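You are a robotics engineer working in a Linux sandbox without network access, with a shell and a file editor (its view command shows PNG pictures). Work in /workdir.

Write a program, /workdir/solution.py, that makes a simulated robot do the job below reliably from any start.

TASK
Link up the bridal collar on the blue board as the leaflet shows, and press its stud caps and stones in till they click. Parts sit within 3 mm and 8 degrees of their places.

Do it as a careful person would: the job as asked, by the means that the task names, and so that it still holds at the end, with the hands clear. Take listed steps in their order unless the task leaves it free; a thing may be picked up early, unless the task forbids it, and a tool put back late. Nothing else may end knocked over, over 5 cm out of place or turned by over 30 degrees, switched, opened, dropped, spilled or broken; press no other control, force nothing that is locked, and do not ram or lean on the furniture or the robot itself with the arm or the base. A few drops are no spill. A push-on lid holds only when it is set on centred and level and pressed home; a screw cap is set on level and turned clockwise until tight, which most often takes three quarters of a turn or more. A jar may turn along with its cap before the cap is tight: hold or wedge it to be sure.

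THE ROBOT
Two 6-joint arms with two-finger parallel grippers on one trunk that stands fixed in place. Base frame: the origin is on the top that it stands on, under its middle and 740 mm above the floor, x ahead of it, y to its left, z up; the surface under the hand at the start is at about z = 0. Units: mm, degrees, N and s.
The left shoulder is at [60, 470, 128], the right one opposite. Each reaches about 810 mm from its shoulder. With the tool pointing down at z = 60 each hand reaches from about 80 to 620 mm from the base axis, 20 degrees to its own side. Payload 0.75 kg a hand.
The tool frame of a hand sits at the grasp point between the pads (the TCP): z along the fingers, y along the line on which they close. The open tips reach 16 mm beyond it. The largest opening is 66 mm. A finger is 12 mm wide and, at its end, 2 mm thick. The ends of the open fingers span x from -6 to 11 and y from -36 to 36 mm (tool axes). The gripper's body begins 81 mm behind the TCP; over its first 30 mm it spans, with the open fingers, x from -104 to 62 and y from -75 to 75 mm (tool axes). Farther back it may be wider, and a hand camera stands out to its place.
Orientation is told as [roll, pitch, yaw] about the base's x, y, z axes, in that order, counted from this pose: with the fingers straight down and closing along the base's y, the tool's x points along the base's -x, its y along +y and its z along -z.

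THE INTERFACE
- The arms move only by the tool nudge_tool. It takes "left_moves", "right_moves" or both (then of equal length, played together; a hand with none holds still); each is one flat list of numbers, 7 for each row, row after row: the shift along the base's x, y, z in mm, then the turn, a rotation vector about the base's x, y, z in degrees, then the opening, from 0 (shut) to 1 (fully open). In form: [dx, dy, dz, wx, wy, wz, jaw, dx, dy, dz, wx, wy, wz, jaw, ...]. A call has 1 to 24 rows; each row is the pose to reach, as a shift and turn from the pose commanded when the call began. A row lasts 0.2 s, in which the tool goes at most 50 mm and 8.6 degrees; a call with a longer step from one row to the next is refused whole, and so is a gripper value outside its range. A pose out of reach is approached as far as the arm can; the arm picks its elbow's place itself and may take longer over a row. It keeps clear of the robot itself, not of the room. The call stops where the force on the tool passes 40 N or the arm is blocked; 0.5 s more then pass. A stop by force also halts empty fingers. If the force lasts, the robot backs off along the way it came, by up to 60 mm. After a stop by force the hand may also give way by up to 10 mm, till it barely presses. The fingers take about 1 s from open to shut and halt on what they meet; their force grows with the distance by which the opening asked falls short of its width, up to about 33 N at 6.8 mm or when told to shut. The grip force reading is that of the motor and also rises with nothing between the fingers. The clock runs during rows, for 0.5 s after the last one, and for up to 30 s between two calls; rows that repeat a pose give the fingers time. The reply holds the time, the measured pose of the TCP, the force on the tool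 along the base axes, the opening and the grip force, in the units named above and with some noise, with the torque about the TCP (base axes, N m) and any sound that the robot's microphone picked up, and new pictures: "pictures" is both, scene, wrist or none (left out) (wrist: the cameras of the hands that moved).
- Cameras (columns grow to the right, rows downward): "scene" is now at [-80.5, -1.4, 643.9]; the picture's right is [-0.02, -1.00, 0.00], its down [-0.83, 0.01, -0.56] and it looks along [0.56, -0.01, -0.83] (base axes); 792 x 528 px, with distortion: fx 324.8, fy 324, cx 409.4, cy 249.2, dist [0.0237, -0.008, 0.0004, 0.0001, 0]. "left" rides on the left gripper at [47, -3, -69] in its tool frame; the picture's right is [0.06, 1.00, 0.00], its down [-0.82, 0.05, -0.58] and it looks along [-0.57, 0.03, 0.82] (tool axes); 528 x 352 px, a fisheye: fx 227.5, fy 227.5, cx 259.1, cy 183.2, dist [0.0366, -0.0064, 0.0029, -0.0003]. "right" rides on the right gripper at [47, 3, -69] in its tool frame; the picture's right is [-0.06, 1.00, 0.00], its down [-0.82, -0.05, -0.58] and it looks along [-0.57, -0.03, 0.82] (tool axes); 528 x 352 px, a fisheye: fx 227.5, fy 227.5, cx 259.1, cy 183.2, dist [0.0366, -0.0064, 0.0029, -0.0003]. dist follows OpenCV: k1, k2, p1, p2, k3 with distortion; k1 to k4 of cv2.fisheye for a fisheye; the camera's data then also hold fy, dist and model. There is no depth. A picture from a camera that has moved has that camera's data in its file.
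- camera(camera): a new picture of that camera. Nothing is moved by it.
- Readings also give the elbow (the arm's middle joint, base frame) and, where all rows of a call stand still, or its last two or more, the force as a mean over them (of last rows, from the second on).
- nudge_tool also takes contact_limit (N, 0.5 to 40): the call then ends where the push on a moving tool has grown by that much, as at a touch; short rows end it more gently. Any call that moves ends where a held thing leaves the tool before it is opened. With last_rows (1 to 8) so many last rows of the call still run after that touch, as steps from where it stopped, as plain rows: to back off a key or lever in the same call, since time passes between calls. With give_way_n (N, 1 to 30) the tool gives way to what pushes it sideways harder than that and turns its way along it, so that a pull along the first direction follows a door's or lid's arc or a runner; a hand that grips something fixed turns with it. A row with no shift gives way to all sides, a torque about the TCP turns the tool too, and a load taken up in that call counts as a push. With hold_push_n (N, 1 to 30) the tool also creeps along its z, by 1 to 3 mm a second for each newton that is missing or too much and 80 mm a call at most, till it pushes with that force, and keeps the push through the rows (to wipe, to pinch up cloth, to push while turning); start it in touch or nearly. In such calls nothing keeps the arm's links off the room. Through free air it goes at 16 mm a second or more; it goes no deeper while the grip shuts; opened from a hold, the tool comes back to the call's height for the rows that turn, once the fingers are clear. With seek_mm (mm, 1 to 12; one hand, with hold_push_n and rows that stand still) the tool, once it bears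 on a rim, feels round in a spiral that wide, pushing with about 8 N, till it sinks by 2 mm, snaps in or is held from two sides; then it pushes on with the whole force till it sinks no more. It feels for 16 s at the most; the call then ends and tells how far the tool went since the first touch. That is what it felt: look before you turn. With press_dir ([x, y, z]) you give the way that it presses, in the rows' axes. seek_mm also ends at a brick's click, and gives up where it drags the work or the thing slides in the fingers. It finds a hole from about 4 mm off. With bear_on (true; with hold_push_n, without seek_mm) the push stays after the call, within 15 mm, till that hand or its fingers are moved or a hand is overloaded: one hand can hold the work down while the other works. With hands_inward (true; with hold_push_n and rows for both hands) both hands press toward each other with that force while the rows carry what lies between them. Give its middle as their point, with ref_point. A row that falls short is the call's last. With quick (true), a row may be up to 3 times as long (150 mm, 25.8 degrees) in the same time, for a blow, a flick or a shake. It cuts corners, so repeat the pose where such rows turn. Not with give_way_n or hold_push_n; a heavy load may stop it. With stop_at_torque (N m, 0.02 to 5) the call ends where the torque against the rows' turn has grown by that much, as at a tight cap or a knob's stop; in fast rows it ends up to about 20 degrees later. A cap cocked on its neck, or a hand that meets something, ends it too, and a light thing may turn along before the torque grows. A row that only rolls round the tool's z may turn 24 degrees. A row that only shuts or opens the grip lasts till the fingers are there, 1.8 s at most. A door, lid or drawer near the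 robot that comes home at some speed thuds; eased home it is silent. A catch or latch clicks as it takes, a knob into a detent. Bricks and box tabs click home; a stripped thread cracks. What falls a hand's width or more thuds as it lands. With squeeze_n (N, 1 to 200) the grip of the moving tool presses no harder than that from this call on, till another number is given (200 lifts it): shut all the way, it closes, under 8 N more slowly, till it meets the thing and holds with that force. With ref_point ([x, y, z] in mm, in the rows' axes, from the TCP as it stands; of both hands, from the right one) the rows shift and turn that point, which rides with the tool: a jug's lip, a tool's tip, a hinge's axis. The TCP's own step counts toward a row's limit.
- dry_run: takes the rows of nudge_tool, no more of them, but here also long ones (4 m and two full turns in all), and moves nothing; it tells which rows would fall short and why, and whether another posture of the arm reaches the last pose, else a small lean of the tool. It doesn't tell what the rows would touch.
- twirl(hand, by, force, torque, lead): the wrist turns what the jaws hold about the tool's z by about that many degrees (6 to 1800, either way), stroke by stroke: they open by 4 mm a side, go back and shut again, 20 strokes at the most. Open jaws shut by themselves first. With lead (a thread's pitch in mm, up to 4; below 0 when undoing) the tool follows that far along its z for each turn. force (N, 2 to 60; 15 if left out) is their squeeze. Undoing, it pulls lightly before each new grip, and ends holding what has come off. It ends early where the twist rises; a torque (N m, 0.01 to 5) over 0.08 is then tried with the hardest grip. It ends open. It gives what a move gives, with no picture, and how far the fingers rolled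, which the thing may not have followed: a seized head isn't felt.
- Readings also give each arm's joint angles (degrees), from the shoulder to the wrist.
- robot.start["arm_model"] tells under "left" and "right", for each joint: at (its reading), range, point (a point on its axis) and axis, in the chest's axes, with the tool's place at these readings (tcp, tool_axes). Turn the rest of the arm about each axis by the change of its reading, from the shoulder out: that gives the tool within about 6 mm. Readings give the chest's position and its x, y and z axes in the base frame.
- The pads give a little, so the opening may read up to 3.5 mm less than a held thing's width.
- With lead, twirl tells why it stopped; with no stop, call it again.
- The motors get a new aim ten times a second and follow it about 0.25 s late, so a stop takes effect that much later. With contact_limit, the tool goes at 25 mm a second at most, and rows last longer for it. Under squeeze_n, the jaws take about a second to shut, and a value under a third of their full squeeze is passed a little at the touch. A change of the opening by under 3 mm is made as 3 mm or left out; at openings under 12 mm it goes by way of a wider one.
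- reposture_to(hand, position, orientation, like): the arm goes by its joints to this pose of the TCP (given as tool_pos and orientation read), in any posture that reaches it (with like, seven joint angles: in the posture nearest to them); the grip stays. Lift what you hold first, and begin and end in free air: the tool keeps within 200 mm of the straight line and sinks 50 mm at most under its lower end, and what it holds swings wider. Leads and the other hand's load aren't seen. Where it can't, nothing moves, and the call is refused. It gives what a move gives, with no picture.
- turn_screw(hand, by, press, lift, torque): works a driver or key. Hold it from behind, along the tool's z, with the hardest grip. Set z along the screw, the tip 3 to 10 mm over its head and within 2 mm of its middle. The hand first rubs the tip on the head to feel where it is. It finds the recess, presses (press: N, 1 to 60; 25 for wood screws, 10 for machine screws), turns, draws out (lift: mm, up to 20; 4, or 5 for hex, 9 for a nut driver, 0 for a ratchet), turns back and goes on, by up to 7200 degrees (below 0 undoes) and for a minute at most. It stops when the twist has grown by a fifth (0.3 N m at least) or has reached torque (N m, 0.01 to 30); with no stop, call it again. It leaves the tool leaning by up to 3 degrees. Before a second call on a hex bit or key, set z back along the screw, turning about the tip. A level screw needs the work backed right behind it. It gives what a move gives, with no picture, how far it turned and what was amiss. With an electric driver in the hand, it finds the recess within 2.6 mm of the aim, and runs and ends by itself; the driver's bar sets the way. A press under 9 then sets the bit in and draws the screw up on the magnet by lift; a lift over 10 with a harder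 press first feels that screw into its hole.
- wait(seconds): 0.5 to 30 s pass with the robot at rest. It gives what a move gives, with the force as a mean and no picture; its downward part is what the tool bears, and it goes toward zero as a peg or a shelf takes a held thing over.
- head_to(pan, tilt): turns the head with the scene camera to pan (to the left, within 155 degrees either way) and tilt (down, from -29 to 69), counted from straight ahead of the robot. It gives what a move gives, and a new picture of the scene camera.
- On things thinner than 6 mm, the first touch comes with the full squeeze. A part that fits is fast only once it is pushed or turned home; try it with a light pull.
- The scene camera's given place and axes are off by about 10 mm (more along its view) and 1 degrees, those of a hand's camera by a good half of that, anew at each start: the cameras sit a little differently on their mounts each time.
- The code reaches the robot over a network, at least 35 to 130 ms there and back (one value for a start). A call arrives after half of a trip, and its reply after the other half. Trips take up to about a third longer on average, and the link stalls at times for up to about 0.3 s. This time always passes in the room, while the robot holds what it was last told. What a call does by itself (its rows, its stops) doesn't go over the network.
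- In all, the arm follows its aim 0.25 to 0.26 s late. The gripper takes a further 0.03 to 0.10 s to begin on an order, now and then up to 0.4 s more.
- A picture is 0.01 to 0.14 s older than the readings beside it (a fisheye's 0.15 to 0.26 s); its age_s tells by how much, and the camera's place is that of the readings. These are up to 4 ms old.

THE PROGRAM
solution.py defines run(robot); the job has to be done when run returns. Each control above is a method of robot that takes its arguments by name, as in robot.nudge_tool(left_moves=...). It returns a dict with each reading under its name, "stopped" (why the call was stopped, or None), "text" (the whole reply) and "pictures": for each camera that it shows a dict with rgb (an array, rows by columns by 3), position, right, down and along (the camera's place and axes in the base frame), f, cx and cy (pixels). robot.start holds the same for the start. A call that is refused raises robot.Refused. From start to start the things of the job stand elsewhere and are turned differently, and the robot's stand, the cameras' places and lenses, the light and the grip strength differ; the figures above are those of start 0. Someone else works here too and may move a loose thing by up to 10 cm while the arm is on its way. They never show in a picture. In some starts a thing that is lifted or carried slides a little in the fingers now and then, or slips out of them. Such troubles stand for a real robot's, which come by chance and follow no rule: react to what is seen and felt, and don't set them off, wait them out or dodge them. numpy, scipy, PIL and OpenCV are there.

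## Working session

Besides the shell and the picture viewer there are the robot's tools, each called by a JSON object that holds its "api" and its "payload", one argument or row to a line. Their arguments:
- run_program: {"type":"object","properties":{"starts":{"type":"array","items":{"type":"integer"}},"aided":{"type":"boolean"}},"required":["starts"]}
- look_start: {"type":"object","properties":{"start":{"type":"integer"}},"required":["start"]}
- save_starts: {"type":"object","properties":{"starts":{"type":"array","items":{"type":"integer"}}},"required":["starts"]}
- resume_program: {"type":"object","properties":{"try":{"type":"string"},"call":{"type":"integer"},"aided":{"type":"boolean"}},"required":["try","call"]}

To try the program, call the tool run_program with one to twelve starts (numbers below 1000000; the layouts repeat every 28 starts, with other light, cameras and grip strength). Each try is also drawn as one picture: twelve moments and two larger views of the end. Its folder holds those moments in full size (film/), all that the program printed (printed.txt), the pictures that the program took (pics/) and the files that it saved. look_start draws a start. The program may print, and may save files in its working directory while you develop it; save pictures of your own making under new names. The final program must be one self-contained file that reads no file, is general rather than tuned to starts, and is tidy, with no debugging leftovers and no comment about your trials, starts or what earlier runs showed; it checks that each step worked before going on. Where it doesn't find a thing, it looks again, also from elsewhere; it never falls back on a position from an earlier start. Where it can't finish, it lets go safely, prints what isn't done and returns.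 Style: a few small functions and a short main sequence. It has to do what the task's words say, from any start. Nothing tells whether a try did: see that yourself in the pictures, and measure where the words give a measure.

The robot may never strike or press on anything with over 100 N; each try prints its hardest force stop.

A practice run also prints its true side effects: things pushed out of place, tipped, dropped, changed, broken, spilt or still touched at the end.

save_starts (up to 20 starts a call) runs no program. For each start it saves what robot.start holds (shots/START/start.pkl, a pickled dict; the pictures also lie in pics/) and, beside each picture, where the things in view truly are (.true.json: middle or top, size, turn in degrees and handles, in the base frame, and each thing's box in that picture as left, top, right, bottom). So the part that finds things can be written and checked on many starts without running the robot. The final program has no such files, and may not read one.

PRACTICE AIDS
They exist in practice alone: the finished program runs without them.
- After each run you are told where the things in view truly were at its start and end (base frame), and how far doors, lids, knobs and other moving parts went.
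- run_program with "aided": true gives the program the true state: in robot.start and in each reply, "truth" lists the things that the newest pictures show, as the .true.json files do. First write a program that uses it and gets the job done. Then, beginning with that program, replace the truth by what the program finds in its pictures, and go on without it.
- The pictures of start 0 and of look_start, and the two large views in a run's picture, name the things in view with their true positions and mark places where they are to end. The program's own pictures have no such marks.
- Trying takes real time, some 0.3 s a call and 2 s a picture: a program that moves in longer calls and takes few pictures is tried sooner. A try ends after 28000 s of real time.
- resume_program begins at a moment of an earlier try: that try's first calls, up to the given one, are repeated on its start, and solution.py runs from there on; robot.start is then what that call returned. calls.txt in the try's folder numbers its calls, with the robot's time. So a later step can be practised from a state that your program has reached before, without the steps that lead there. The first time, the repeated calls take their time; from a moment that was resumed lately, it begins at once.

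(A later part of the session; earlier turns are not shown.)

```bash
cd /workdir; ls; wc -l src/*.py; cat src/a_head.py src/b_parts.py
```

```text
__pycache__
armfit.py
b.sh
ba_board.pkl
ba_board.py
ba_fing.pkl
ba_fing.py
ba_plate.pkl
ba_plate.py
bezfit.py
bf.sh
cams005.pkl
dev.py
ed.py
explib.py
geo.py
jj.py
jl.py
mont.py
old
ov.py
pic.py
pics
plot.py
runs
shots
solution.py
src
start0
subs.py
summ.py
t1.py
t10.py
t11.py
t12.py
t13.py
t14.py
t15.py
t16.py
t17.py
t18.py
t19.py
t2.py
t20.py
t21.py
t22.py
t23.py
t24.py
t25.py
t3.py
t4.py
t5.py
t6.py
t7.py
t8.py
t9.py
t_main.py
t_plan.py
t_scene.py
t_servo.py
t_w2.py
t_wrist.py
v
   77 src/a_head.py
  155 src/b_parts.py
  197 src/c_sight.py
  215 src/d_arm.py
  167 src/e_bench.py
  259 src/f_fetch.py
  173 src/g_job.py
   52 src/x_drop.py
   20 src/x_dry.py
   45 src/x_fault.py
   62 src/z_dev.py
 1422 total
"""Link up the bridal collar on the blue board, then press in its stud caps and stones.

The arm readings are too coarse for this work, so each hand camera is first tied to its own
fingertips and to the board. Every part is then measured in the fingers and steered onto its place.
Lengths are in mm, angles in degrees, poses are 4 x 4 matrices.
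"""
import copy
import itertools

import cv2
import numpy as np
from scipy import ndimage, optimize
from scipy.spatial.transform import Rotation


class Trouble(Exception):
    """A step did not work."""


# ---------------------------------------------------------------- poses

def pose(shift=(0, 0, 0), turn=(0, 0, 0)):
    T = np.eye(4)
    T[:3, :3] = cv2.Rodrigues(np.radians(np.asarray(turn, float)))[0]
    T[:3, 3] = shift
    return T


def flat(x, y, z=0.0, yaw=0.0):
    return pose((x, y, z), (0, 0, yaw))


def inv(T):
    return np.linalg.inv(T)


def carry(T, points):
    return np.asarray(points, float) @ T[:3, :3].T + T[:3, 3]


def gap(A, B):
    """The shift and the rotation vector that lead from pose B to pose A."""
    turn = Rotation.from_matrix(A[:3, :3] @ B[:3, :3].T).as_rotvec(degrees=True)
    return np.r_[A[:3, 3] - B[:3, 3], turn]


def yaw_of(T):
    return np.degrees(np.arctan2(-T[0, 1], T[1, 1]))


def tilt_of(T):
    return np.degrees(np.arccos(np.clip(T[2, 2], -1, 1)))


def apart(A, B):
    return np.linalg.norm(A[:2, 3] - B[:2, 3])


def on_level(T, height):
    return flat(*T[:2, 3], height, yaw_of(T))


def spins(T, step=15):
    return [T @ flat(0, 0, 0, yaw) for yaw in range(0, 360, step)]


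def raised(T, height):
    return pose((0, 0, height)) @ T


def backed(T, length):
    return T @ pose((0, 0, length))


def unit(v):
    return v / (np.linalg.norm(v, axis=-1, keepdims=True) + 1e-12)

# ---------------------------------------------------------------- the kit

FELT, FELT_HEIGHT = np.array([124.15, 104.45]), 16.0        # half sizes; the board's x is to the right
TABS = flat(0, -123), flat(0, 123)                          # the bright tabs that bolt the board down
LUG, BEZEL_TOP, BEZEL_FLOOR, STUD_TOP, CAP_SEAT = 26.5, 7.5, 2.2, 11.0, 4.5
SHADES = {"gold": (0.5, 0.5, -1), "red": (1, -1, 0), "green": (-1, 1, 0), "blue": (-1, 0, 1),
          "white": (0.2, 0.2, 0.6), "dark": (-0.33, -0.33, -0.33)}


def along_sides(corners, step):
    """Points on the sides of a closed polygon, clear of its corners, each with its side's direction."""
    points, ways = [], []
    for a, b in zip(corners, np.roll(corners, -1, 0)):
        count = int(np.linalg.norm(b - a) / step)
        points += list(np.linspace(a, b, count + 1)[1:-1])
        ways += [unit(b - a)] * (count - 1)
    return np.array(points), np.array(ways)


def ring(middle, radius, heights, count=16):
    angles = np.linspace(0, 2 * np.pi, max(count, int(radius)), endpoint=False)
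    return np.concatenate([np.c_[radius * np.cos(angles), radius * np.sin(angles), 0 * angles + z] for z in heights]) + middle


class Drawing:
    """Lines that look the same from everywhere. As in all outlines, the inside is to the left of their way."""
    blur = 1

    def __init__(self, shade, points, ways):
        self.shade, self.points, self.ways = shade, points, ways

    def outline(self, eye):
        return self.points, self.ways


class Round:
    """A stone or a stud cap: a cylinder with a dome. Its origin is in the middle of its base."""
    blur = 2.5                                              # px; the gloss washes its outline out

    def __init__(self, name, shade, contrast, radius, shoulder, height, glare=None):
        self.name, self.shade, self.contrast, self.radius, self.height = name, shade, contrast, radius, height
        self.glare, arc = glare, np.linspace(0, np.pi / 2, 12)
        profile = [(radius, 0), *zip(radius * np.cos(arc), shoulder + (height - shoulder) * np.sin(arc))]
        self.surface = np.concatenate([ring((0, 0, 0), r, [z], 48) for r, z in profile])
        self.grip = np.array([0, 0, 0.6 * shoulder])        # where the fingertips go
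        self.width, self.spikes = 2 * radius, np.zeros((0, 3))
        self.hulls = [np.r_[ring((0, 0, 0), radius, (0, shoulder)), ring((0, 0, 0), 0.6 * radius, [height - 1])]]
        self.rim = self.hulls[0][:, :2]

    def tipped(self, tilt):
        """Its pose when it rests with its grip point over the origin, tipped toward x by that angle."""
        T = pose(turn=(0, tilt, 0)) @ pose(-self.grip)
        return raised(T, -carry(T, self.surface)[:, 2].min())

    def outline(self, eye):
        across = unit(np.cross((1e-6, 0, 1), eye))
        rays = (self.surface - eye) @ np.transpose([across, np.cross(unit(eye), across), -unit(eye)])
        seen = rays[:, :2] / rays[:, 2:]
        hull = np.pad(cv2.convexHull(np.float32(seen), returnPoints=False).ravel(), (0, 1), "wrap")
        run = np.r_[0, np.linalg.norm(np.diff(seen[hull], axis=0), axis=1).cumsum()]
        points = np.transpose([np.interp(np.arange(60) / 60, run / run[-1], axis) for axis in self.surface[hull].T])
        return points, unit(np.roll(points, -1, 0) - np.roll(points, 1, 0))


class Plate:
    """A gold plate. Its origin is under the middle of the line through its lugs, and its tip points along -y."""
    shade, glare, height, blur = "gold", (1.5, 1.25, 0.6), STUD_TOP, 1

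    def __init__(self, name, flank, bezels, studs=(), eyes=(), wire=0):
        self.name, self.width = name, 2 * bezels[0][0].radius + 3.2
        self.grip = np.array([0, bezels[0][1], 3.7])        # it is held by the wall of its first bezel
        self.bezels = [(stone, flat(0, y, BEZEL_FLOOR)) for stone, y in bezels]
        self.studs = [(CAP, flat(side * LUG, 0, CAP_SEAT)) for side in studs]
        self.spikes = np.concatenate([ring((0, y, 0), stone.radius + 1.6, [BEZEL_TOP]) for stone, y in bezels[1:]]
                                     + [ring((side * LUG, 0, 0), 2, [STUD_TOP]) for side in studs]
                                     + [ring((side * 23, 0, 0), 5, [CAP_SEAT + 1]) for side in eyes])
        half = np.array([(11, 12), (17, 3)] + flank, float)
        self.corners = np.r_[half, (half * (-1, 1))[-2::-1]]
        self.stencil = self.draw(studs + eyes, eyes, wire)
        rims = [rim[:, 0] / 10 - 80 for rim in cv2.findContours(self.stencil, cv2.RETR_LIST, cv2.CHAIN_APPROX_NONE)[0]]
        self.rim = np.concatenate([rim[::18] for rim in rims])
        self.ways = np.concatenate([unit(np.roll(rim, 7, 0) - np.roll(rim, -7, 0))[::18] for rim in rims])
        self.top = np.where(abs(self.rim[:, 0]) > 17.5, 4.4 if eyes else 2.0, 2.0) + 0.5 * (self.rim[:, 0] * wire > 17.5)
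        self.distances = cv2.distanceTransform(1 - self.stencil, cv2.DIST_L2, 5)[::10, ::10] / 10
        flanks = (self.rim[:, 0] < -17.5, abs(self.rim[:, 0]) <= 17.5, self.rim[:, 0] > 17.5)
        self.hulls = [np.r_[np.insert(self.rim[flank], 2, 0, 1), np.insert(self.rim[flank], 2, 4, 1)] for flank in flanks]

    def distance(self, points):
        """The least distance from the plate's area to some points in its frame."""
        x, y = np.clip(points[:, :2] + 80.5, 0, 159).astype(int).T
        return self.distances[y, x].min()

    def draw(self, lugs, eyes, wire):
        """The plate's area at ten pixels to the mm, with its origin in the middle."""
        def at(*points):
            return np.round((np.array(points) + 80) * 10).astype(np.int32)
        stencil = np.zeros((1600, 1600), np.uint8)
        cv2.fillPoly(stencil, [at(*self.corners)], 1)
        for side in lugs:
            cv2.line(stencil, *at((0, 0), (side * LUG, 0)), 1, 78)
            cv2.circle(stencil, *at((side * LUG, 0)), 65, 1, -1)
        for side in eyes:
            cv2.circle(stencil, *at((side * LUG, 0)), 24, 0, -1)
        if wire:
            bow = np.array([(16, -2.6), (25.8, -0.8), (35.7, 2.6), (45.6, 7.2), (57, 14.4), (60.9, 17.4)]) * (wire, 1)
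            cv2.polylines(stencil, [at(*bow[:-1])], False, 1, 30)
            cv2.circle(stencil, *at(bow[-1]), 55, 1, -1)
            cv2.circle(stencil, *at(bow[-1]), 25, 0, -1)
        return stencil

    def outline(self, eye):
        facing = ((eye[:2] - self.rim) * self.ways[:, ::-1] * (1, -1)).sum(1) > 0
        return np.c_[self.rim, self.top - 0.7 * facing], np.c_[self.ways, 0 * self.top]


CAP = Round("stud cap", "gold", 0.45, 6.2, 7.0, 11.0)
WHITE = Round("white stone", "white", 0.75, 6.5, 10.5, 14.0, glare=(1.9, 1.9, 1.9))
RED = Round("red stone", "red", 0.6, 11.0, 10.5, 16.0)
BLUE = Round("blue stone", "blue", 0.33, 8.0, 10.5, 15.0)
GREEN = Round("green stone", "green", 0.22, 9.5, 10.5, 16.0)
SHORT, LONG = [(17, -18), (0, -38)], [(17, -22), (11, -64), (0, -74)]
PENDANT = Plate("pendant plate", LONG, [(WHITE, -32.8), (WHITE, -55.9), (RED, -5.8)], studs=(-1, 1))
LEFT_END = Plate("left end plate", SHORT, [(BLUE, -7.9)], studs=(1,), wire=-1)
RIGHT_END = Plate("right end plate", SHORT, [(BLUE, -7.9)], studs=(-1,), wire=1)
LINK = Plate("link plate", SHORT, [(GREEN, -7.9)], eyes=(-1, 1))

PLACES = {"pendant": (PENDANT, flat(0, -23.2)),
          "right end": (RIGHT_END, flat(83.06, 28.68, yaw=64)), "left end": (LEFT_END, flat(-83.06, 28.68, yaw=-64)),
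          "right link": (LINK, flat(48.97, -9.14, yaw=32)), "left link": (LINK, flat(-48.97, -9.14, yaw=-32))}
FELT_EDGE = Drawing("blue", *along_sides(np.array([(1, 1, 0), (-1, 1, 0), (-1, -1, 0), (1, -1, 0)]) * np.r_[FELT, 0], 6))
MARKS = Drawing("line", *np.concatenate([along_sides(carry(place, np.insert(plate.corners, 2, 0, 1)), 2.5)
                                         for plate, place in PLACES.values()], 1))

# A hand's frame lies between its fingertips: z up the fingers, y along their travel, x away from its camera.
FINGER_EDGES = (((-5.64, 3.01, 2.27), (-14.28, 22.4, 46.29), 20), ((0.7, -0.02, 0.01), (-3.62, 0.06, -0.14), 5),
                ((27.83, 6.46, 63.15), (5.97, 0.37, 3.69), 30))
FINGER_HULL = np.array([(4.7, 0, 0), (-4.9, 0, 0), (-5.2, 2, 0), (-14.3, 22.4, 46.3), (-20, 40, 59), (3, 60, 77),
                        (33, 8, 77)])


def finger_edges(opening):
    points = np.concatenate([np.linspace(*edge) for edge in FINGER_EDGES]) + (0, opening / 2, 0)
    ways = np.concatenate([[unit(np.subtract(a, b))] * count for a, b, count in FINGER_EDGES])
    return Drawing("dark", np.r_[points, points * (1, -1, 1)], np.r_[ways, ways * (-1, 1, -1)])


def clearance(hand, opening, points):
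    """The least distance from a hand's fingers, body and camera to some points."""
    x, y, z = carry(inv(hand), points).T
    fingers = np.max([abs(y) - opening / 2 - 2 - 0.44 * z, x - 5 - 0.38 * z, -x - 5 - 0.2 * z, -z, z - 97], 0)
    body = np.max([abs(y) - 75, x - 107, -x - 60, 97 - z], 0)
    camera = np.max([abs(y) - 25, x + 25, -x - 66, 68 - z], 0)
    return min(fingers.min(), body.min() - 8, camera.min() - 8)
```

```bash
cd /workdir; cat src/c_sight.py
```

```text
# ---------------------------------------------------------------- pictures

class View:
    """A picture taken from pose T, scaled so that the grey table reads about 1 in each colour."""

    def __init__(self, picture, T, grey=(100, 100, 100)):
        self.lens, self.T, self.grey = picture, T, grey
        self.rgb = picture["rgb"].astype(np.float32) / np.float32(grey)
        self.hidden = np.zeros(self.rgb.shape[:2], np.uint8)
        if picture["model"] == "fisheye":
            self.hidden = 1 - cv2.circle(self.hidden, (round(picture["cx"]), round(picture["cy"])), 255, 1, -1)

    def pixels(self, points):
        x, y, z = np.moveaxis(carry(inv(self.T), points), -1, 0)
        k, r = self.lens["dist"], np.hypot(x, y) + 1e-9
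        if self.lens["model"] == "fisheye":
            angle = np.arctan2(r, z)
            scale = angle * np.polyval([*k[::-1], 1], angle ** 2) / r
        else:
            slope = np.minimum(r / np.maximum(z, 1e-3), 2)
            scale = slope * np.polyval([k[1], k[0], 1], slope ** 2) / r
        return np.stack([self.lens["f"] * scale * x + self.lens["cx"], self.lens["fy"] * scale * y + self.lens["cy"]], -1)

    def hide(self, points, margin=2):
        hull = cv2.convexHull(self.pixels(points).round().astype(np.int32))
        cv2.polylines(cv2.fillPoly(self.hidden, [hull], 1), [hull], True, 1, 2 * margin)

    def without(self, things, margin=2):
        view = copy.copy(self)
        view.hidden = self.hidden.copy()
        for part, T in things:
            for hull in part.hulls:
                view.hide(carry(T, hull), margin)
        return view

    def showing(self, shape):
        """The view with its burnt-out patches in the colour of a shape that tends to glare."""
        if shape.glare is None:
            return self
        view = copy.copy(self)
        level = self.lens["rgb"] / np.maximum(self.lens["rgb"].max((0, 1)), np.float32(232))
        burnt = np.clip((level[..., np.array(shape.glare) > 1].min(-1, keepdims=True) - 0.92) / 0.06, 0, 1)
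        view.rgb = self.rgb + burnt * (np.float32(shape.glare) - self.rgb)
        return view

    def colours(self, pixels):
        """The colours at an array of pixel positions; NaN where nothing is seen."""
        shown = np.where(self.hidden[..., None], np.float32(np.nan), self.rgb)
        return cv2.remap(shown, pixels.astype(np.float32), None, cv2.INTER_LINEAR, borderValue=(np.nan,) * 3)

    def from_above(self, middle, half, step=1.0):
        """A level map round a point, with y down its rows: its points and their colours."""
        x, y = np.meshgrid(*[np.arange(-size, size + 0.01, step) for size in np.broadcast_to(half, 2)])
        points = np.dstack([x, y, 0 * x]) + middle
        return points, self.colours(self.pixels(points))


def find_edges(view, shade, pixels, normals, reach):
    """How far along each normal the shade falls off (or a thin white line lies), and how sharply."""
    steps = np.arange(-reach - 4, reach + 4.1, 0.5)
    colours = view.colours(pixels[:, None] + normals[:, None] * steps[:, None])
    if shade == "line":
        level = colours[..., ::2].min(-1)
        sharp = (level - (np.roll(level, 5, 1) + np.roll(level, -5, 1)) / 2) / 2
        sharp = ndimage.gaussian_filter1d(sharp, 1.0, radius=2)
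    else:
        sharp = -2 * ndimage.gaussian_filter1d(colours @ SHADES[shade], 1.5, order=1, radius=4)
    if shade == "dark":
        sharp *= np.roll(colours.mean(-1), 5, 1) < 0.6
    best = np.nan_to_num(sharp * (1 - 0.4 * (steps / reach) ** 2))[:, 8:-8].argmax(1) + 8
    before, peak, after = np.take_along_axis(sharp, best[:, None] + (-1, 0, 1), 1).T
    offsets = steps[best] + 0.25 * (before - after) / np.minimum(before - 2 * peak + after, -1e-6)
    strength = np.where(abs(offsets - steps[best]) < 0.75, peak, 0)
    return np.nan_to_num(offsets), np.where(np.isnan(sharp[:, len(steps) // 2]), np.nan, strength)


def match(view, shape, T, reach):
    """Pair a shape's outline at pose T with the edges near it; also the share of its visible part that has one."""
    points, ways = shape.outline(carry(inv(T), view.T[:3, 3]))
    pixels = view.pixels(carry(T, points))
    normals = unit(view.pixels(carry(T, points + 0.1 * ways)) - pixels)[:, ::-1] * (-1, 1)
    offsets, strength = find_edges(view, shape.shade, pixels, normals, reach)
    found = strength > 0.035
    seen = np.isfinite(strength).sum()
    share = (found & (abs(offsets) < shape.blur)).sum() / max(seen, len(points) / 4)
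    return points[found], (pixels + normals * offsets[:, None])[found], normals[found], share


def fit(view, shape, start, spread, reaches=(6, 3, 2, 2)):
    """The pose near start (spread: its doubt, in its own axes) that lays a shape on the edges in a view, and its share."""
    def moved(x):
        return start @ pose(*(x * spread).reshape(2, 3))

    def misses(x):
        return ((view.pixels(carry(moved(x), points)) - pixels) * normals).sum(1)
    x = np.zeros(6)
    for reach in reaches:
        points, pixels, normals, _ = match(view, shape, moved(x), reach)
        for noise in np.array([0.6, 0.4, 0.25, 0.2]) * reach:
            miss = misses(x)
            J = np.transpose([(misses(x + 1e-3 * d) - miss) / 1e-3 for d in np.eye(6)])
            weight = 0.25 / (noise ** 2 + miss ** 2)
            x -= np.linalg.solve(J.T * weight @ J + np.eye(6), J.T * weight @ miss + x)
    return moved(x), match(view, shape, moved(x), 1 + shape.blur)[-1]


def best_fit(fits):
    return max(fits, key=lambda found: found[1])


def posture(view, part, T):
    """The pose of a stone or cap near T, upright or toppled, from a view straight down on it."""
    def agreement(S):
        points, pixels, normals, _ = match(view, part, S, 3)
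        miss = ((pixels - view.pixels(carry(S, points))) * normals).sum(1)
        return np.exp(-2 * (miss - np.median(miss)) ** 2).sum() if len(miss) else 0
    standing = fit(view, part, T, (3, 3, 2, 0, 0, 0))[0]
    lying = [fit(view, part, S @ part.tipped(90), (2, 3, 3, 10, 0, 0), (4, 2, 2))[0]
             for S in spins(on_level(standing, T[2, 3]), 20)]
    best = max([standing] + lying, key=agreement)
    points, colours = view.from_above(carry(standing, (0, 0, part.height - 2)), part.radius, 0.5)
    out = np.linalg.norm(points[..., :2] - standing[:2, 3], axis=-1) / part.radius
    middle, edge = colours[out < 0.45], colours[abs(out - 0.78) < 0.08]
    gleam = middle.mean() - edge.mean()
    dull = gleam < (0.045 if part is WHITE else 0.1) and (middle * view.grey).mean() < 240
    tilt = 90 if best is not standing else 180 if dull else 0                       # the dome always has a highlight
    note("posture", part.name, tilt, agreement(standing), agreement(best), gleam)
    return flat(*carry(best, part.grip)[:2], T[2, 3], yaw_of(best)) @ part.tipped(tilt)


def likeness(colours, shade):
    """How strongly each colour has a shade and no other."""
    r, g, b = np.moveaxis(np.nan_to_num(colours), -1, 0)
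    return {"gold": np.minimum(np.minimum(g - b, 2 * (r - b)), 3 * (g - b) - 1.5 * (r - g)),
            "red": np.minimum(r - g, r - g - 3 * (g - b)), "green": g - np.maximum(r, b), "blue": b - np.maximum(r, g),
            "white": np.minimum(np.minimum(r, g), b)}[shade]


def peaks(score, apart, count=6):
    tops = np.argwhere((score == ndimage.maximum_filter(score, apart)) & (score > 0))
    return [tuple(top) for top in tops[np.argsort(-score[tuple(tops.T)])][:count]]


def spot_round(view, part, middle, half):
    """Likely poses of a stone or cap on the level through middle, each after its score."""
    points, colours = view.showing(part).from_above(np.add(middle, (0, 0, 0.7 * part.height)), half, 1.5)
    level = cv2.GaussianBlur(likeness(colours, part.shade), (0, 0), part.radius / 4)
    size = round((part.radius + 11) / 1.5)
    ring = cv2.circle(np.zeros((2 * size + 1,) * 2, np.uint8), (size, size), size, 1)
    score = level - np.maximum(cv2.dilate(level, ring, borderValue=9), np.median(level[np.isfinite(colours[..., 0])]))
    return [(score[top] / part.contrast, flat(*points[top][:2], middle[2])) for top in peaks(score, 13)]


def spot_plate(view, part, middle, half, step=2.0):
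    """Likely poses of a plate on the level through middle, each after its score."""
    view = view.showing(part)
    points, colours = view.from_above(np.add(middle, (0, 0, 2)), half, step)
    level = np.where(np.isnan(colours[..., 0]), np.float32(0.5), np.clip(likeness(colours, "gold") / 0.7, 0, 1))
    size = 2 * round(80 / step) + 1
    inside = cv2.resize(part.stencil.astype(np.float32), (size, size), interpolation=cv2.INTER_AREA)
    outside = cv2.dilate(inside, np.ones((2 * round(8 / step) + 1,) * 2)) - inside
    mask = inside / inside.sum() - outside / outside.sum()
    yaws = np.arange(0, 360, 6)
    scores = np.array([cv2.filter2D(level, -1, ndimage.rotate(mask, -yaw, reshape=False, order=1),
                                    borderType=cv2.BORDER_CONSTANT) for yaw in yaws])
    score, found = scores.max(0), []
    for top in peaks(score - 0.2, round(50 / step), 10):
        start = flat(*points[top][:2], middle[2], yaws[scores[(...,) + top].argmax()])
        T, share = fit(view, part, start, (3, 3, 5, 6, 6, 5), (6, 4, 2, 2))
        found.append((share, flat(*T[:2, 3], middle[2], yaw_of(T))))
    return found


def spot_board(view):
    """The pose of the felt in a picture of the whole table."""
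    points, colours = view.from_above((260, 0, FELT_HEIGHT), (260, 400), 2.0)
    blue = (likeness(colours, "blue") > 0.1 * np.nan_to_num(colours[..., 2])).astype(np.float32)
    inside = cv2.blur(blue, tuple(FELT[::-1].astype(int)))
    start = flat(*points[np.unravel_index(inside.argmax(), inside.shape)], -90)
    return fit(view, FELT_EDGE, start, (20, 20, 12, 1.2, 1.2, 10), (12, 6, 3, 2, 2))


def spot_leaflets(view, board):
    """Points on the leaflets that lean at the back of the table, found from the bright edges at their feet."""
    points, colours = view.from_above((540, 0, 0), (200, 780), 4.0)
    level = ndimage.median_filter(likeness(colours, "white"), (15, 1))
    rise = (level[:, 3:] > 1.2 * level[:, :-3]) & (level[:, :-3] > 0.55) & (level[:, 3:] > 1.1)
    rise &= (abs(carry(inv(board), points[:, 3:])[..., :2]) > FELT + 35).any(-1)
    first = ndimage.grey_closing(np.where(rise.any(1), rise.argmax(1), rise.shape[1]), 15)
    outline, seen = points[np.arange(len(points)), first + 1], first < rise.shape[1]
    straight = abs(first - [np.roll(first, 3), np.roll(first, -3)]) < 3
    feet, corners = outline[seen & straight.any(0)], outline[seen & (straight[0] != straight[1])]
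    faces = [feet + (0.45 * height, 0, height) for height in range(0, 270, 15)]
    sides = [corners + (back, 0, height) for back in range(15, 140, 20) for height in range(0, 2 * back, 25)]
    return np.concatenate(faces + sides)
```

```bash
cd /workdir; cat src/d_arm.py src/e_bench.py
```

```text
# ---------------------------------------------------------------- one arm

LINKS = ((0, 0, 0), (0, 0, 0), (59.55, 0, 300), (0, 0, 300), (0, 0, 0), (0, 0, 0))
JOINT_AXES = np.eye(3)[[2, 1, 1, 2, 1, 2]]
WRIST, TOOL_POINT = np.array([2.7, 0, 216.3]), np.array([2.7, 0, 16.6])     # in the hand's frame
JOINT_RANGE = (-170, -100, 4, -170, 0, -173), (170, 68, 172, 170, 124, 173)
STIFFNESS = np.array([6000, 6000, 6000, 1000, 1000, 1000])                 # N mm for a degree
FULL_OPENING, FULL_STRETCH, SAFE_HEIGHT, LANE = 66.0, 594.0, 70.0, (230.0, 320.0)


def camera_pose(picture):
    T = pose(picture["position"])
    T[:3, :3] = Rotation.from_matrix(np.transpose([picture[axis] for axis in ("right", "down", "along")])).as_matrix()
    return T


def way_out(T):
    """The poses that lead a hand from T up to a safe height, away from the robot's stand and into the lane."""
    up = backed(T, max(SAFE_HEIGHT - T[2, 3], 0) / T[2, 2])
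    out = pose((*unit(up[:2, 3]) * max(195 - np.linalg.norm(up[:2, 3]), 0), 0)) @ up
    return [up, out, pose((np.clip(out[0, 3], *LANE) - out[0, 3], 0, 0)) @ out]


class Arm:
    """An arm that is moved by its joint angles, with their errors and their play made up for."""

    def __init__(self, robot, side):
        self.robot, self.side = robot, side
        self.shoulder = np.array([60.0, 470.0 if side == "left" else -470.0, 128.0])
        self.rest = flat(300, self.shoulder[1], 290)
        self.base, self.offsets, self.flange = np.eye(4), np.zeros(6), np.eye(4)
        self.play = np.array([(0, 0.2), (-0.9, 1.1), (-0.3, 0.4), (0, 0.25), (0, 0.3), (0, 0.25)])  # middle, half width
        self.play_doubt = np.array([np.diag([0.3, 0.3 * half]) ** 2 for half in self.play[:, 1]])
        self.opening, self.grey, self.base_radius = FULL_OPENING, (100, 100, 100), 103
        self.clicks = self.pops = 0                         # how often a part was heard to go home, or to come out
        self.part = self.held = self.source = None          # the part in work, its pose in the hand and where it lay
        self.read(robot.start)
        self.aim = self.q
        self.mount = inv(self.hand()) @ camera_pose(robot.start["pictures"][side])

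    def forward(self, q):
        T = pose(self.shoulder)
        for link, axis, angle in zip(LINKS, JOINT_AXES, q):
            T = T @ pose(link, axis * angle)
        return T @ pose(turn=(0, 180, 0)) @ pose(-WRIST)

    def inverse(self, T, limit=1000.0):
        x, y, z = carry(T, WRIST) - self.shoulder
        upper, fore, kink = np.linalg.norm(LINKS[2]), LINKS[3][2], np.arctan2(LINKS[2][0], LINKS[2][2])
        out = min(np.hypot(x, y), np.sqrt(limit ** 2 - z ** 2))
        bend = np.arccos(np.clip((out ** 2 + z ** 2 - upper ** 2 - fore ** 2) / (2 * upper * fore), -1, 1))
        lift = np.arctan2(out, z) - np.arctan2(fore * np.sin(bend), upper + fore * np.cos(bend))
        q = np.degrees([np.arctan2(y, x), lift - kink, bend + kink])
        R = inv(pose(turn=(0, 0, q[0])) @ pose(turn=(0, q[1] + q[2], 0))) @ T @ pose(turn=(0, 180, 0))
        return np.r_[q, np.degrees([np.arctan2(R[1, 2], R[0, 2]), np.arccos(R[2, 2]), np.arctan2(R[2, 1], -R[2, 0])])]

    def hand(self, q=None):
        """Where the hand truly is."""
        return self.base @ self.forward((self.q if q is None else q) + self.offsets) @ self.flange

    def joints(self, T):
        """The joint readings that put the hand at T, or as near to it as the arm stretches."""
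        return self.inverse(inv(self.base) @ T @ inv(self.flange), FULL_STRETCH) - self.offsets

    def stretch(self, T):
        return np.linalg.norm(carry(inv(self.base) @ T, WRIST) - self.shoulder)

    def off_base(self, q):
        """How far outside the zone round its own base, which it refuses to enter, the arm holds its hand at q."""
        T = self.forward(q)
        out = (T[:3, 3] - self.shoulder)[:2]
        needed = 35 * np.exp(-3.3 * T[:2, 2] @ unit(out)) + 45 * np.sin(np.radians(min(1.5 * abs(q[5]), 90)))
        return np.linalg.norm(out) - self.base_radius - needed

    def bearing(self, point):
        x, y, _ = point - carry(self.base, self.shoulder)
        return np.degrees(np.arctan2(y, x))

    def read(self, reply):
        self.readings = [reply[f"{self.side}_{name}"] for name in ("tool_pos", "orientation", "joint angles")]
        T = pose(self.readings[0])
        T[:3, :3] = Rotation.from_euler("xyz", self.readings[1], degrees=True).as_matrix()
        self.q = self.inverse(T @ pose(-TOOL_POINT))
        self.width = reply[self.side + "_grip_width"]
        self.force = np.array(reply[self.side + "_contact_force"])
        heard = str(reply.get("heard"))
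        self.clicks += heard.count("snap") + heard.count("click")
        self.pops += heard.count("pop")

    def anchor(self):
        """Make the pose that the arm reads its commanded pose, from which all rows count."""
        self.aim, (position, orientation, angles) = self.q, self.readings
        self.read(self.robot.reposture_to(hand=self.side, position=position, orientation=orientation, like=angles))

    def holds(self):
        sizes = (self.part.width, self.part.height) if self.part and self.opening == 0 else [np.nan]
        return min(sizes) - 4 < self.width < max(sizes) + 1.5

    def look(self, masked=True):
        view = View(self.robot.camera(camera=self.side)["pictures"][self.side], self.hand() @ self.mount, self.grey)
        for side in (1, -1) if masked else ():
            view.hide(carry(self.hand(), (FINGER_HULL + (0, self.width / 2, 0)) * (1, side, 1)))
        return view

    def row(self, start, end):
        return gap(*(self.forward(q) @ pose(TOOL_POINT) for q in (end, start)))

    def nudge(self, path, **options):
        """One call through some joint aims; tell why it was stopped, if it was."""
        rows = [np.r_[self.row(self.aim, q), self.opening / FULL_OPENING] for q in path]
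        reply = self.robot.nudge_tool(**{self.side + "_moves": np.ravel(rows).tolist()}, **options)
        self.read(reply)
        self.aim = self.q if reply["stopped"] else path[-1]
        if not reply["stopped"] and (options or "out of reach" in reply["text"] or abs(self.aim - self.q).max() > 8):
            self.anchor()
        return reply["stopped"]

    def command(self, aims):
        """Play a list of joint aims, split into rows and calls of the allowed length."""
        aims = list(np.clip(aims, *JOINT_RANGE))
        while aims:
            path = [self.aim]
            while aims and len(path) <= 24:
                q = aims.pop(0)
                while (np.linalg.norm(self.row(path[-1], q).reshape(2, 3), axis=1) > (46, 8.2)).any():
                    aims.insert(0, q)
                    q = (path[-1] + q) / 2
                path.append(q)
            if why := self.nudge(path[1:]):
                raise Trouble(f"the {self.side} arm was stopped: {why}")

    def follow(self, path, free=True):
        """Lead the joints through a list of angles, each aim set beyond its angle by the joint's play."""
        start, last, lead, way, aims = self.q, self.q, self.aim - self.q, np.zeros(6), []
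        for q in path:
            way = np.where(abs(q - last) > 0.01, np.sign(q - last), way)
            lead = np.where(way != 0, self.play[:, 0] + way * self.play[:, 1], lead)
            aims.append(q + lead)
            last = q
        self.command(aims + aims[-1:])
        if free:
            self.learn_play(way, np.linalg.norm(self.q[:3] - start[:3]))

    def learn_play(self, way, travel):
        for j, (half, doubt) in enumerate(zip(self.play[:, 1], self.play_doubt)):
            doubt += np.diag([1.0, 0.3]) * 0.001 * (1 + min(travel, 40)) * half
            row = np.array([1, way[j]]) * abs(way[j])
            gain = doubt @ row / (row @ doubt @ row + 0.02 * half)
            self.play[j] += gain * (self.aim[j] - self.q[j] - row @ self.play[j])
            self.play[j, 1] = np.clip(self.play[j, 1], 0.05, 2.0)
            doubt -= np.outer(gain, row @ doubt)

    def route(self, poses, step):
        """Joint angles along straight lines through some poses, with the wrist turning evenly."""
        path, A = [self.q], self.hand()
        for B in poses:
            if B is not poses[-1] and np.allclose(A, B):
                continue
            qa, qb = path[-1], self.joints(B)
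            ends = carry(A, WRIST), carry(B, WRIST)
            count = int(max(np.linalg.norm(ends[1] - ends[0]) / step, abs(qb - qa)[3:].max() / 7)) + 1
            for wrist, even in zip(np.linspace(*ends, count + 1)[1:], np.linspace(qa, qb, count + 1)[1:]):
                q = np.r_[self.joints(pose(wrist - carry(B, WRIST)) @ B)[:3], even[3:]]
                q[4] += (even - q)[1:3].sum()
                path.append(q)
            A = B
        return path[1:]

    def go(self, T, within=2.0, via=(), step=35.0):
        """Move the hand to T, and mend its place till it is that near; tell if it is."""
        self.follow(self.route([*via, T], step))
        goal = self.joints(T)
        for _ in range(6):
            miss = gap(self.hand(goal), self.hand())
            if np.linalg.norm(miss[:3]) < within and abs(miss[3:]).max() < 0.5 + within / 2:
                return True
            self.follow([np.where(abs(goal - self.q) > (0.04, 0.06, 0.08, 0.15, 0.15, 0.4), goal, self.q)])
        return False

    def travel(self, T, within=3.0):
        """Move to T above the things on the table, and do the long moves and the turns in the clear lane."""
        close = apart(T, self.hand()) < 45 and abs(self.joints(T) - self.q)[3:].max() < 20
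        return self.go(T, within, [] if close else way_out(self.hand()) + way_out(T)[::-1])

    def bear(self, T, force):
        """Aim the hand down at T so that it would press straight down with that force there."""
        goal = self.joints(T)
        way = np.sign(goal - self.joints(raised(T, 5)))
        rise = np.array([self.hand(goal + 0.01 * turn)[2, 3] - self.hand(goal)[2, 3] for turn in np.eye(6)]) / 0.01
        aim = goal + self.play[:, 0] + way * (0, 1, 1, 0, 1, 0) * self.play[:, 1] - np.degrees(rise) * force / STIFFNESS
        self.command([*np.linspace(self.aim, aim, 4)[1:], aim])

    def seek(self, width):
        """Feel round for the hole under the held part, and push the part in."""
        self.nudge([self.aim] * 2, hold_push_n=9, seek_mm=width, press_dir=[0, 0, -1])

    def set_opening(self, opening):
        self.opening = min(opening, FULL_OPENING)
        self.command([self.aim] * 2)

    def calibrate(self, sightings):
        """Fit the arm's errors to pairs of joint readings and true camera poses; tell if they explain these."""
        spread = np.array([25, 25, 5, 3] + [3] * 4 + [1, 1, 1, 0.5, 0.5, 3])

        def misses(x):
            errors = x * spread
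            self.base = pose(self.shoulder) @ flat(*errors[:4]) @ pose(-self.shoulder)
            self.offsets, self.flange = np.r_[0, errors[4:8], 0], pose(errors[8:11], errors[11:])
            return np.concatenate([x] + [gap(self.hand(q) @ self.mount, T) / np.repeat([0.4, 0.15], 3)
                                         for q, T in sightings])
        rest = misses(optimize.least_squares(misses, np.zeros(14), loss="soft_l1", f_scale=3).x)[14:]
        note("calibration", self.side, len(sightings), np.percentile(abs(rest), 90), abs(rest).max())
        return np.percentile(abs(rest), 90) < 4



# ---------------------------------------------------------------- the bench

# From where a hand looks at the board: so far back, aside and up, with so much lean, roll and turn.
SIGHTING_POSES = ((60, 0, 170, 12, 0, 0), (150, 0, 130, 30, 0, 0), (40, 50, 110, 5, -18, 30), (40, -50, 110, 5, 18, -30),
                  (0, 20, 75, 0, 0, -80), (0, -20, 75, 0, 0, 80), (20, 0, 70, 0, 0, 0), (110, 0, 220, 15, 0, 0),
                  (90, 0, 70, 35, 0, 0))


def grey_of(view, y):
    """The colour of the bare table as this view's camera sees it."""
    return np.nanmedian(view.from_above((280, y, 0), (130, 110), 4)[1], (0, 1)) * view.grey


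class Bench:
    """The arms and all that is known of the table. Its frame is the one in which the board was first seen."""

    def __init__(self, robot):
        self.robot = robot
        self.arms = [Arm(robot, side) for side in ("left", "right")]
        self.laid, self.seated = {}, []         # the plates on the board by name; the caps and stones in them
        self.fallen = set()                     # the kinds of part of which one may have toppled
        self.begin_step()

    def begin_step(self):
        self.first_view = self.last_spot = None  # the head's first view in this step; where its part has left the fingers
        for arm in self.arms:
            arm.part, arm.clicks = None, 0

    def nearest(self, T):
        return min(self.arms, key=lambda arm: arm.stretch(T))

    def clicked(self):
        return sum(arm.clicks for arm in self.arms) > 0

    def make_way(self, worker=None):
        for arm in self.arms:
            if arm is not worker and apart(arm.hand(), arm.rest) + abs(arm.hand() - arm.rest)[2, 3] > 50:
                arm.travel(arm.rest, 30)

    def scene(self):
        self.make_way()
        view = View(self.robot.camera(camera="scene")["pictures"]["scene"], self.scene_pose, self.scene_grey)
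        self.first_view = self.first_view or view
        return view

    def on_felt(self, T, margin=0.0):
        return (abs(carry(inv(self.board), T[:3, 3])[:2]) < FELT + margin).all()

    def blanked(self, view):
        """A view without the collar as it stands."""
        return view.without([*self.laid.values(), *self.seated])

    def loose(self, view, part, middle, half, least=0.55):
        """Where a view seems to show a part lying free, on the table or on the felt; the likeliest first."""
        spot, found = spot_plate if isinstance(part, Plate) else spot_round, []
        for height in (0, FELT_HEIGHT):
            for score, T in spot(self.blanked(view), part, (*middle, height), half):
                printed = np.linalg.norm(np.cross(self.leaflets - T[:3, 3], unit((view.T - T)[:3, 3])), axis=1).min() < 9
                used = any(plate.distance(carry(inv(S), [T[:3, 3]])) < 2
                           for plate, S in self.laid.values() if plate is part or spot is spot_round)
                tab = any(apart(T, self.board @ S) < 14 for S in TABS)
                lies = self.on_felt(T) if height else not self.on_felt(T, 8)
                if score > least and lies and not (printed or used or tab):
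                    found.append((score, T))
        note("loose", part.name, [(round(s, 2), *T[:3, 3].round().tolist()) for s, T in sorted(found, key=lambda hit: -hit[0])])
        return [T for _, T in sorted(found, key=lambda hit: -hit[0])]

    def stray(self, part):
        """The spot on or beside the collar where a stone or cap has come to lie during this step, or None."""
        if self.first_view is None:
            return None
        (points, before), (_, now) = (view.from_above(carry(self.board, (0, 0, 9)), FELT[::-1])
                                      for view in (self.first_view, self.scene()))
        changed = np.clip(np.linalg.norm(now - before, axis=-1) / 0.3, 0, 1)
        changed = cv2.GaussianBlur(changed, (0, 0), part.radius / 1.5)
        note("stray", [(points[top].round(), changed[top].round(2)) for top in peaks(changed, 20, 3)])
        for top, (plate, T) in itertools.product(peaks(changed - 0.68, 20, 1), self.laid.values()):
            spot = carry(inv(T), [points[top]])
            if abs(spot[0, 0]) < 45 and plate.distance(spot) < part.radius + 13:
                return flat(*points[top][:2], FELT_HEIGHT)
        return None

    def obstacles(self):
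        rim = carry(self.board, np.concatenate([FELT_EDGE.points * size for size in (1.01, 1.07)]) + (0, 0, 3))
        stand = [ring((0, 0, 0), 35, range(0, 330, 15)), ring((0, 0, 0), 55, [15])]
        placed = [ring(T[:3, 3], part.radius, [part.height - 4]) for part, T in self.seated]
        spikes = [carry(T, plate.spikes) for plate, T in self.laid.values()]
        return np.concatenate([self.leaflets, rim, carry(self.arms[0].base, np.concatenate(stand)), *placed, *spikes])

    def free_spots(self, part, distance):
        """The nearest poses in which a part can lie on the felt, clear of the collar and the pins round its marks."""
        taken = [(plate, inv(mark)) for name, (plate, mark) in PLACES.items() if plate is not LINK or name in self.laid]
        spots, room = [], 8 if isinstance(part, Plate) else 20
        for x, y, yaw in np.ndindex(23, 19, 12):
            T = flat(10 * x - 110, 10 * y - 90, 0, 30 * yaw)
            rim = carry(T, np.insert(part.rim, 2, 0, 1))
            if (abs(rim[:, :2]) < FELT - room).all() and min(plate.distance(carry(S, rim)) for plate, S in taken) > room:
                spots.append(self.board @ T)
        return sorted(spots, key=distance)[:48]

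    def board_in(self, view):
        """The board's pose as a close view shows it, so that the arm's last error drops out."""
        T, share = fit(view.without(self.laid.values()), MARKS, self.board, (2, 2, 0.3, 0.1, 0.1, 0.5), (5, 3, 2, 2))
        note("board in", gap(T, self.board), share)
        return on_level(T, FELT_HEIGHT) if share > 0.6 else self.board

    def refresh(self, view):
        """Measure the laid plates anew, each with all else that lies in the way blanked out."""
        for name, (plate, T) in self.laid.items():
            rest = [thing for other, thing in self.laid.items() if other != name] + self.seated
            S, share = fit(view.without(rest), plate, T, (1.5, 1.5, 0.3, 0.3, 0.3, 1), (5, 3, 2, 2))
            note("refresh", name, gap(S, T), share)
            if share > 0.7:
                self.laid[name] = plate, on_level(S, FELT_HEIGHT)


def survey(bench):
    """Find the board and the leaflets with the head's camera."""
    bench.make_way()
    for pan, tilt in ((0, 62), (-15, 55), (15, 55)):
        picture = bench.robot.head_to(pan=pan, tilt=tilt)["pictures"]["scene"]
        bench.scene_grey = grey_of(View(picture, camera_pose(picture)), -330)
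        view = View(picture, camera_pose(picture), bench.scene_grey)
        T, share = spot_board(view)
        if share > 0.6:
            bench.board = on_level(T, FELT_HEIGHT)
            bench.scene_pose = view.T = bench.board @ inv(T) @ view.T
            bench.leaflets = spot_leaflets(view, bench.board)
            return
    raise Trouble("the blue board is not in sight")


def tie_to_fingers(arm):
    """Find where the hand's camera sits from the edges of its own fingers."""
    view, edges = arm.look(masked=False), finger_edges(FULL_OPENING)
    starts = [arm.hand() @ pose(np.multiply(corner, (6, 7, 8)) - (6, 7, 8)) for corner in np.ndindex(3, 3, 3)][::2]
    T, share = best_fit(fit(view, edges, start, (5, 5, 7, 0.7, 0.7, 0.7), (30, 20, 10, 5, 3, 2, 2)) for start in starts)
    note("fingers", gap(T, arm.hand()), share)
    if share > 0.75:
        arm.mount = inv(T) @ view.T
    return share > 0.75


def tie_to_board(bench, arm):
    """Look at the board from several postures and fit the arm's errors to what is seen."""
    bench.make_way()
    arm.grey = grey_of(arm.look(), 0.75 * arm.shoulder[1])
    middle, sightings, agree = bench.board[:3, 3], [], False
    distance = np.linalg.norm((middle - arm.shoulder)[:2])
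    for back, aside, height, lean, roll, turn in SIGHTING_POSES:
        T = flat(*middle[:2], height, arm.bearing(middle)) @ pose((-max(back, distance - 540), aside, 0))
        T = T @ pose(turn=(0, -lean, 0)) @ pose(turn=(roll, 0, 0)) @ flat(0, 0, 0, turn)
        if clearance(T, FULL_OPENING, bench.obstacles()) < 20:
            continue
        arm.travel(T, 30)
        if not sightings and not tie_to_fingers(arm):
            continue
        view = arm.look()
        B, _ = fit(view, FELT_EDGE, bench.board, (20, 20, 20, 4, 4, 4), (45, 25, 12, 6, 3))
        B, share = fit(view, MARKS, B, (3, 3, 3, 1, 1, 1), (5, 3, 2, 2))
        if share > 0.7:
            sightings.append((arm.q, bench.board @ inv(B) @ view.T))
            agree = arm.calibrate(sightings)
    if len(sightings) < 4 or not agree:
        raise Trouble(f"the {arm.side} camera could not be tied to the board")
    note("calibrated", arm.side, gap(arm.base, np.eye(4)), arm.offsets, gap(arm.flange, np.eye(4)))
```

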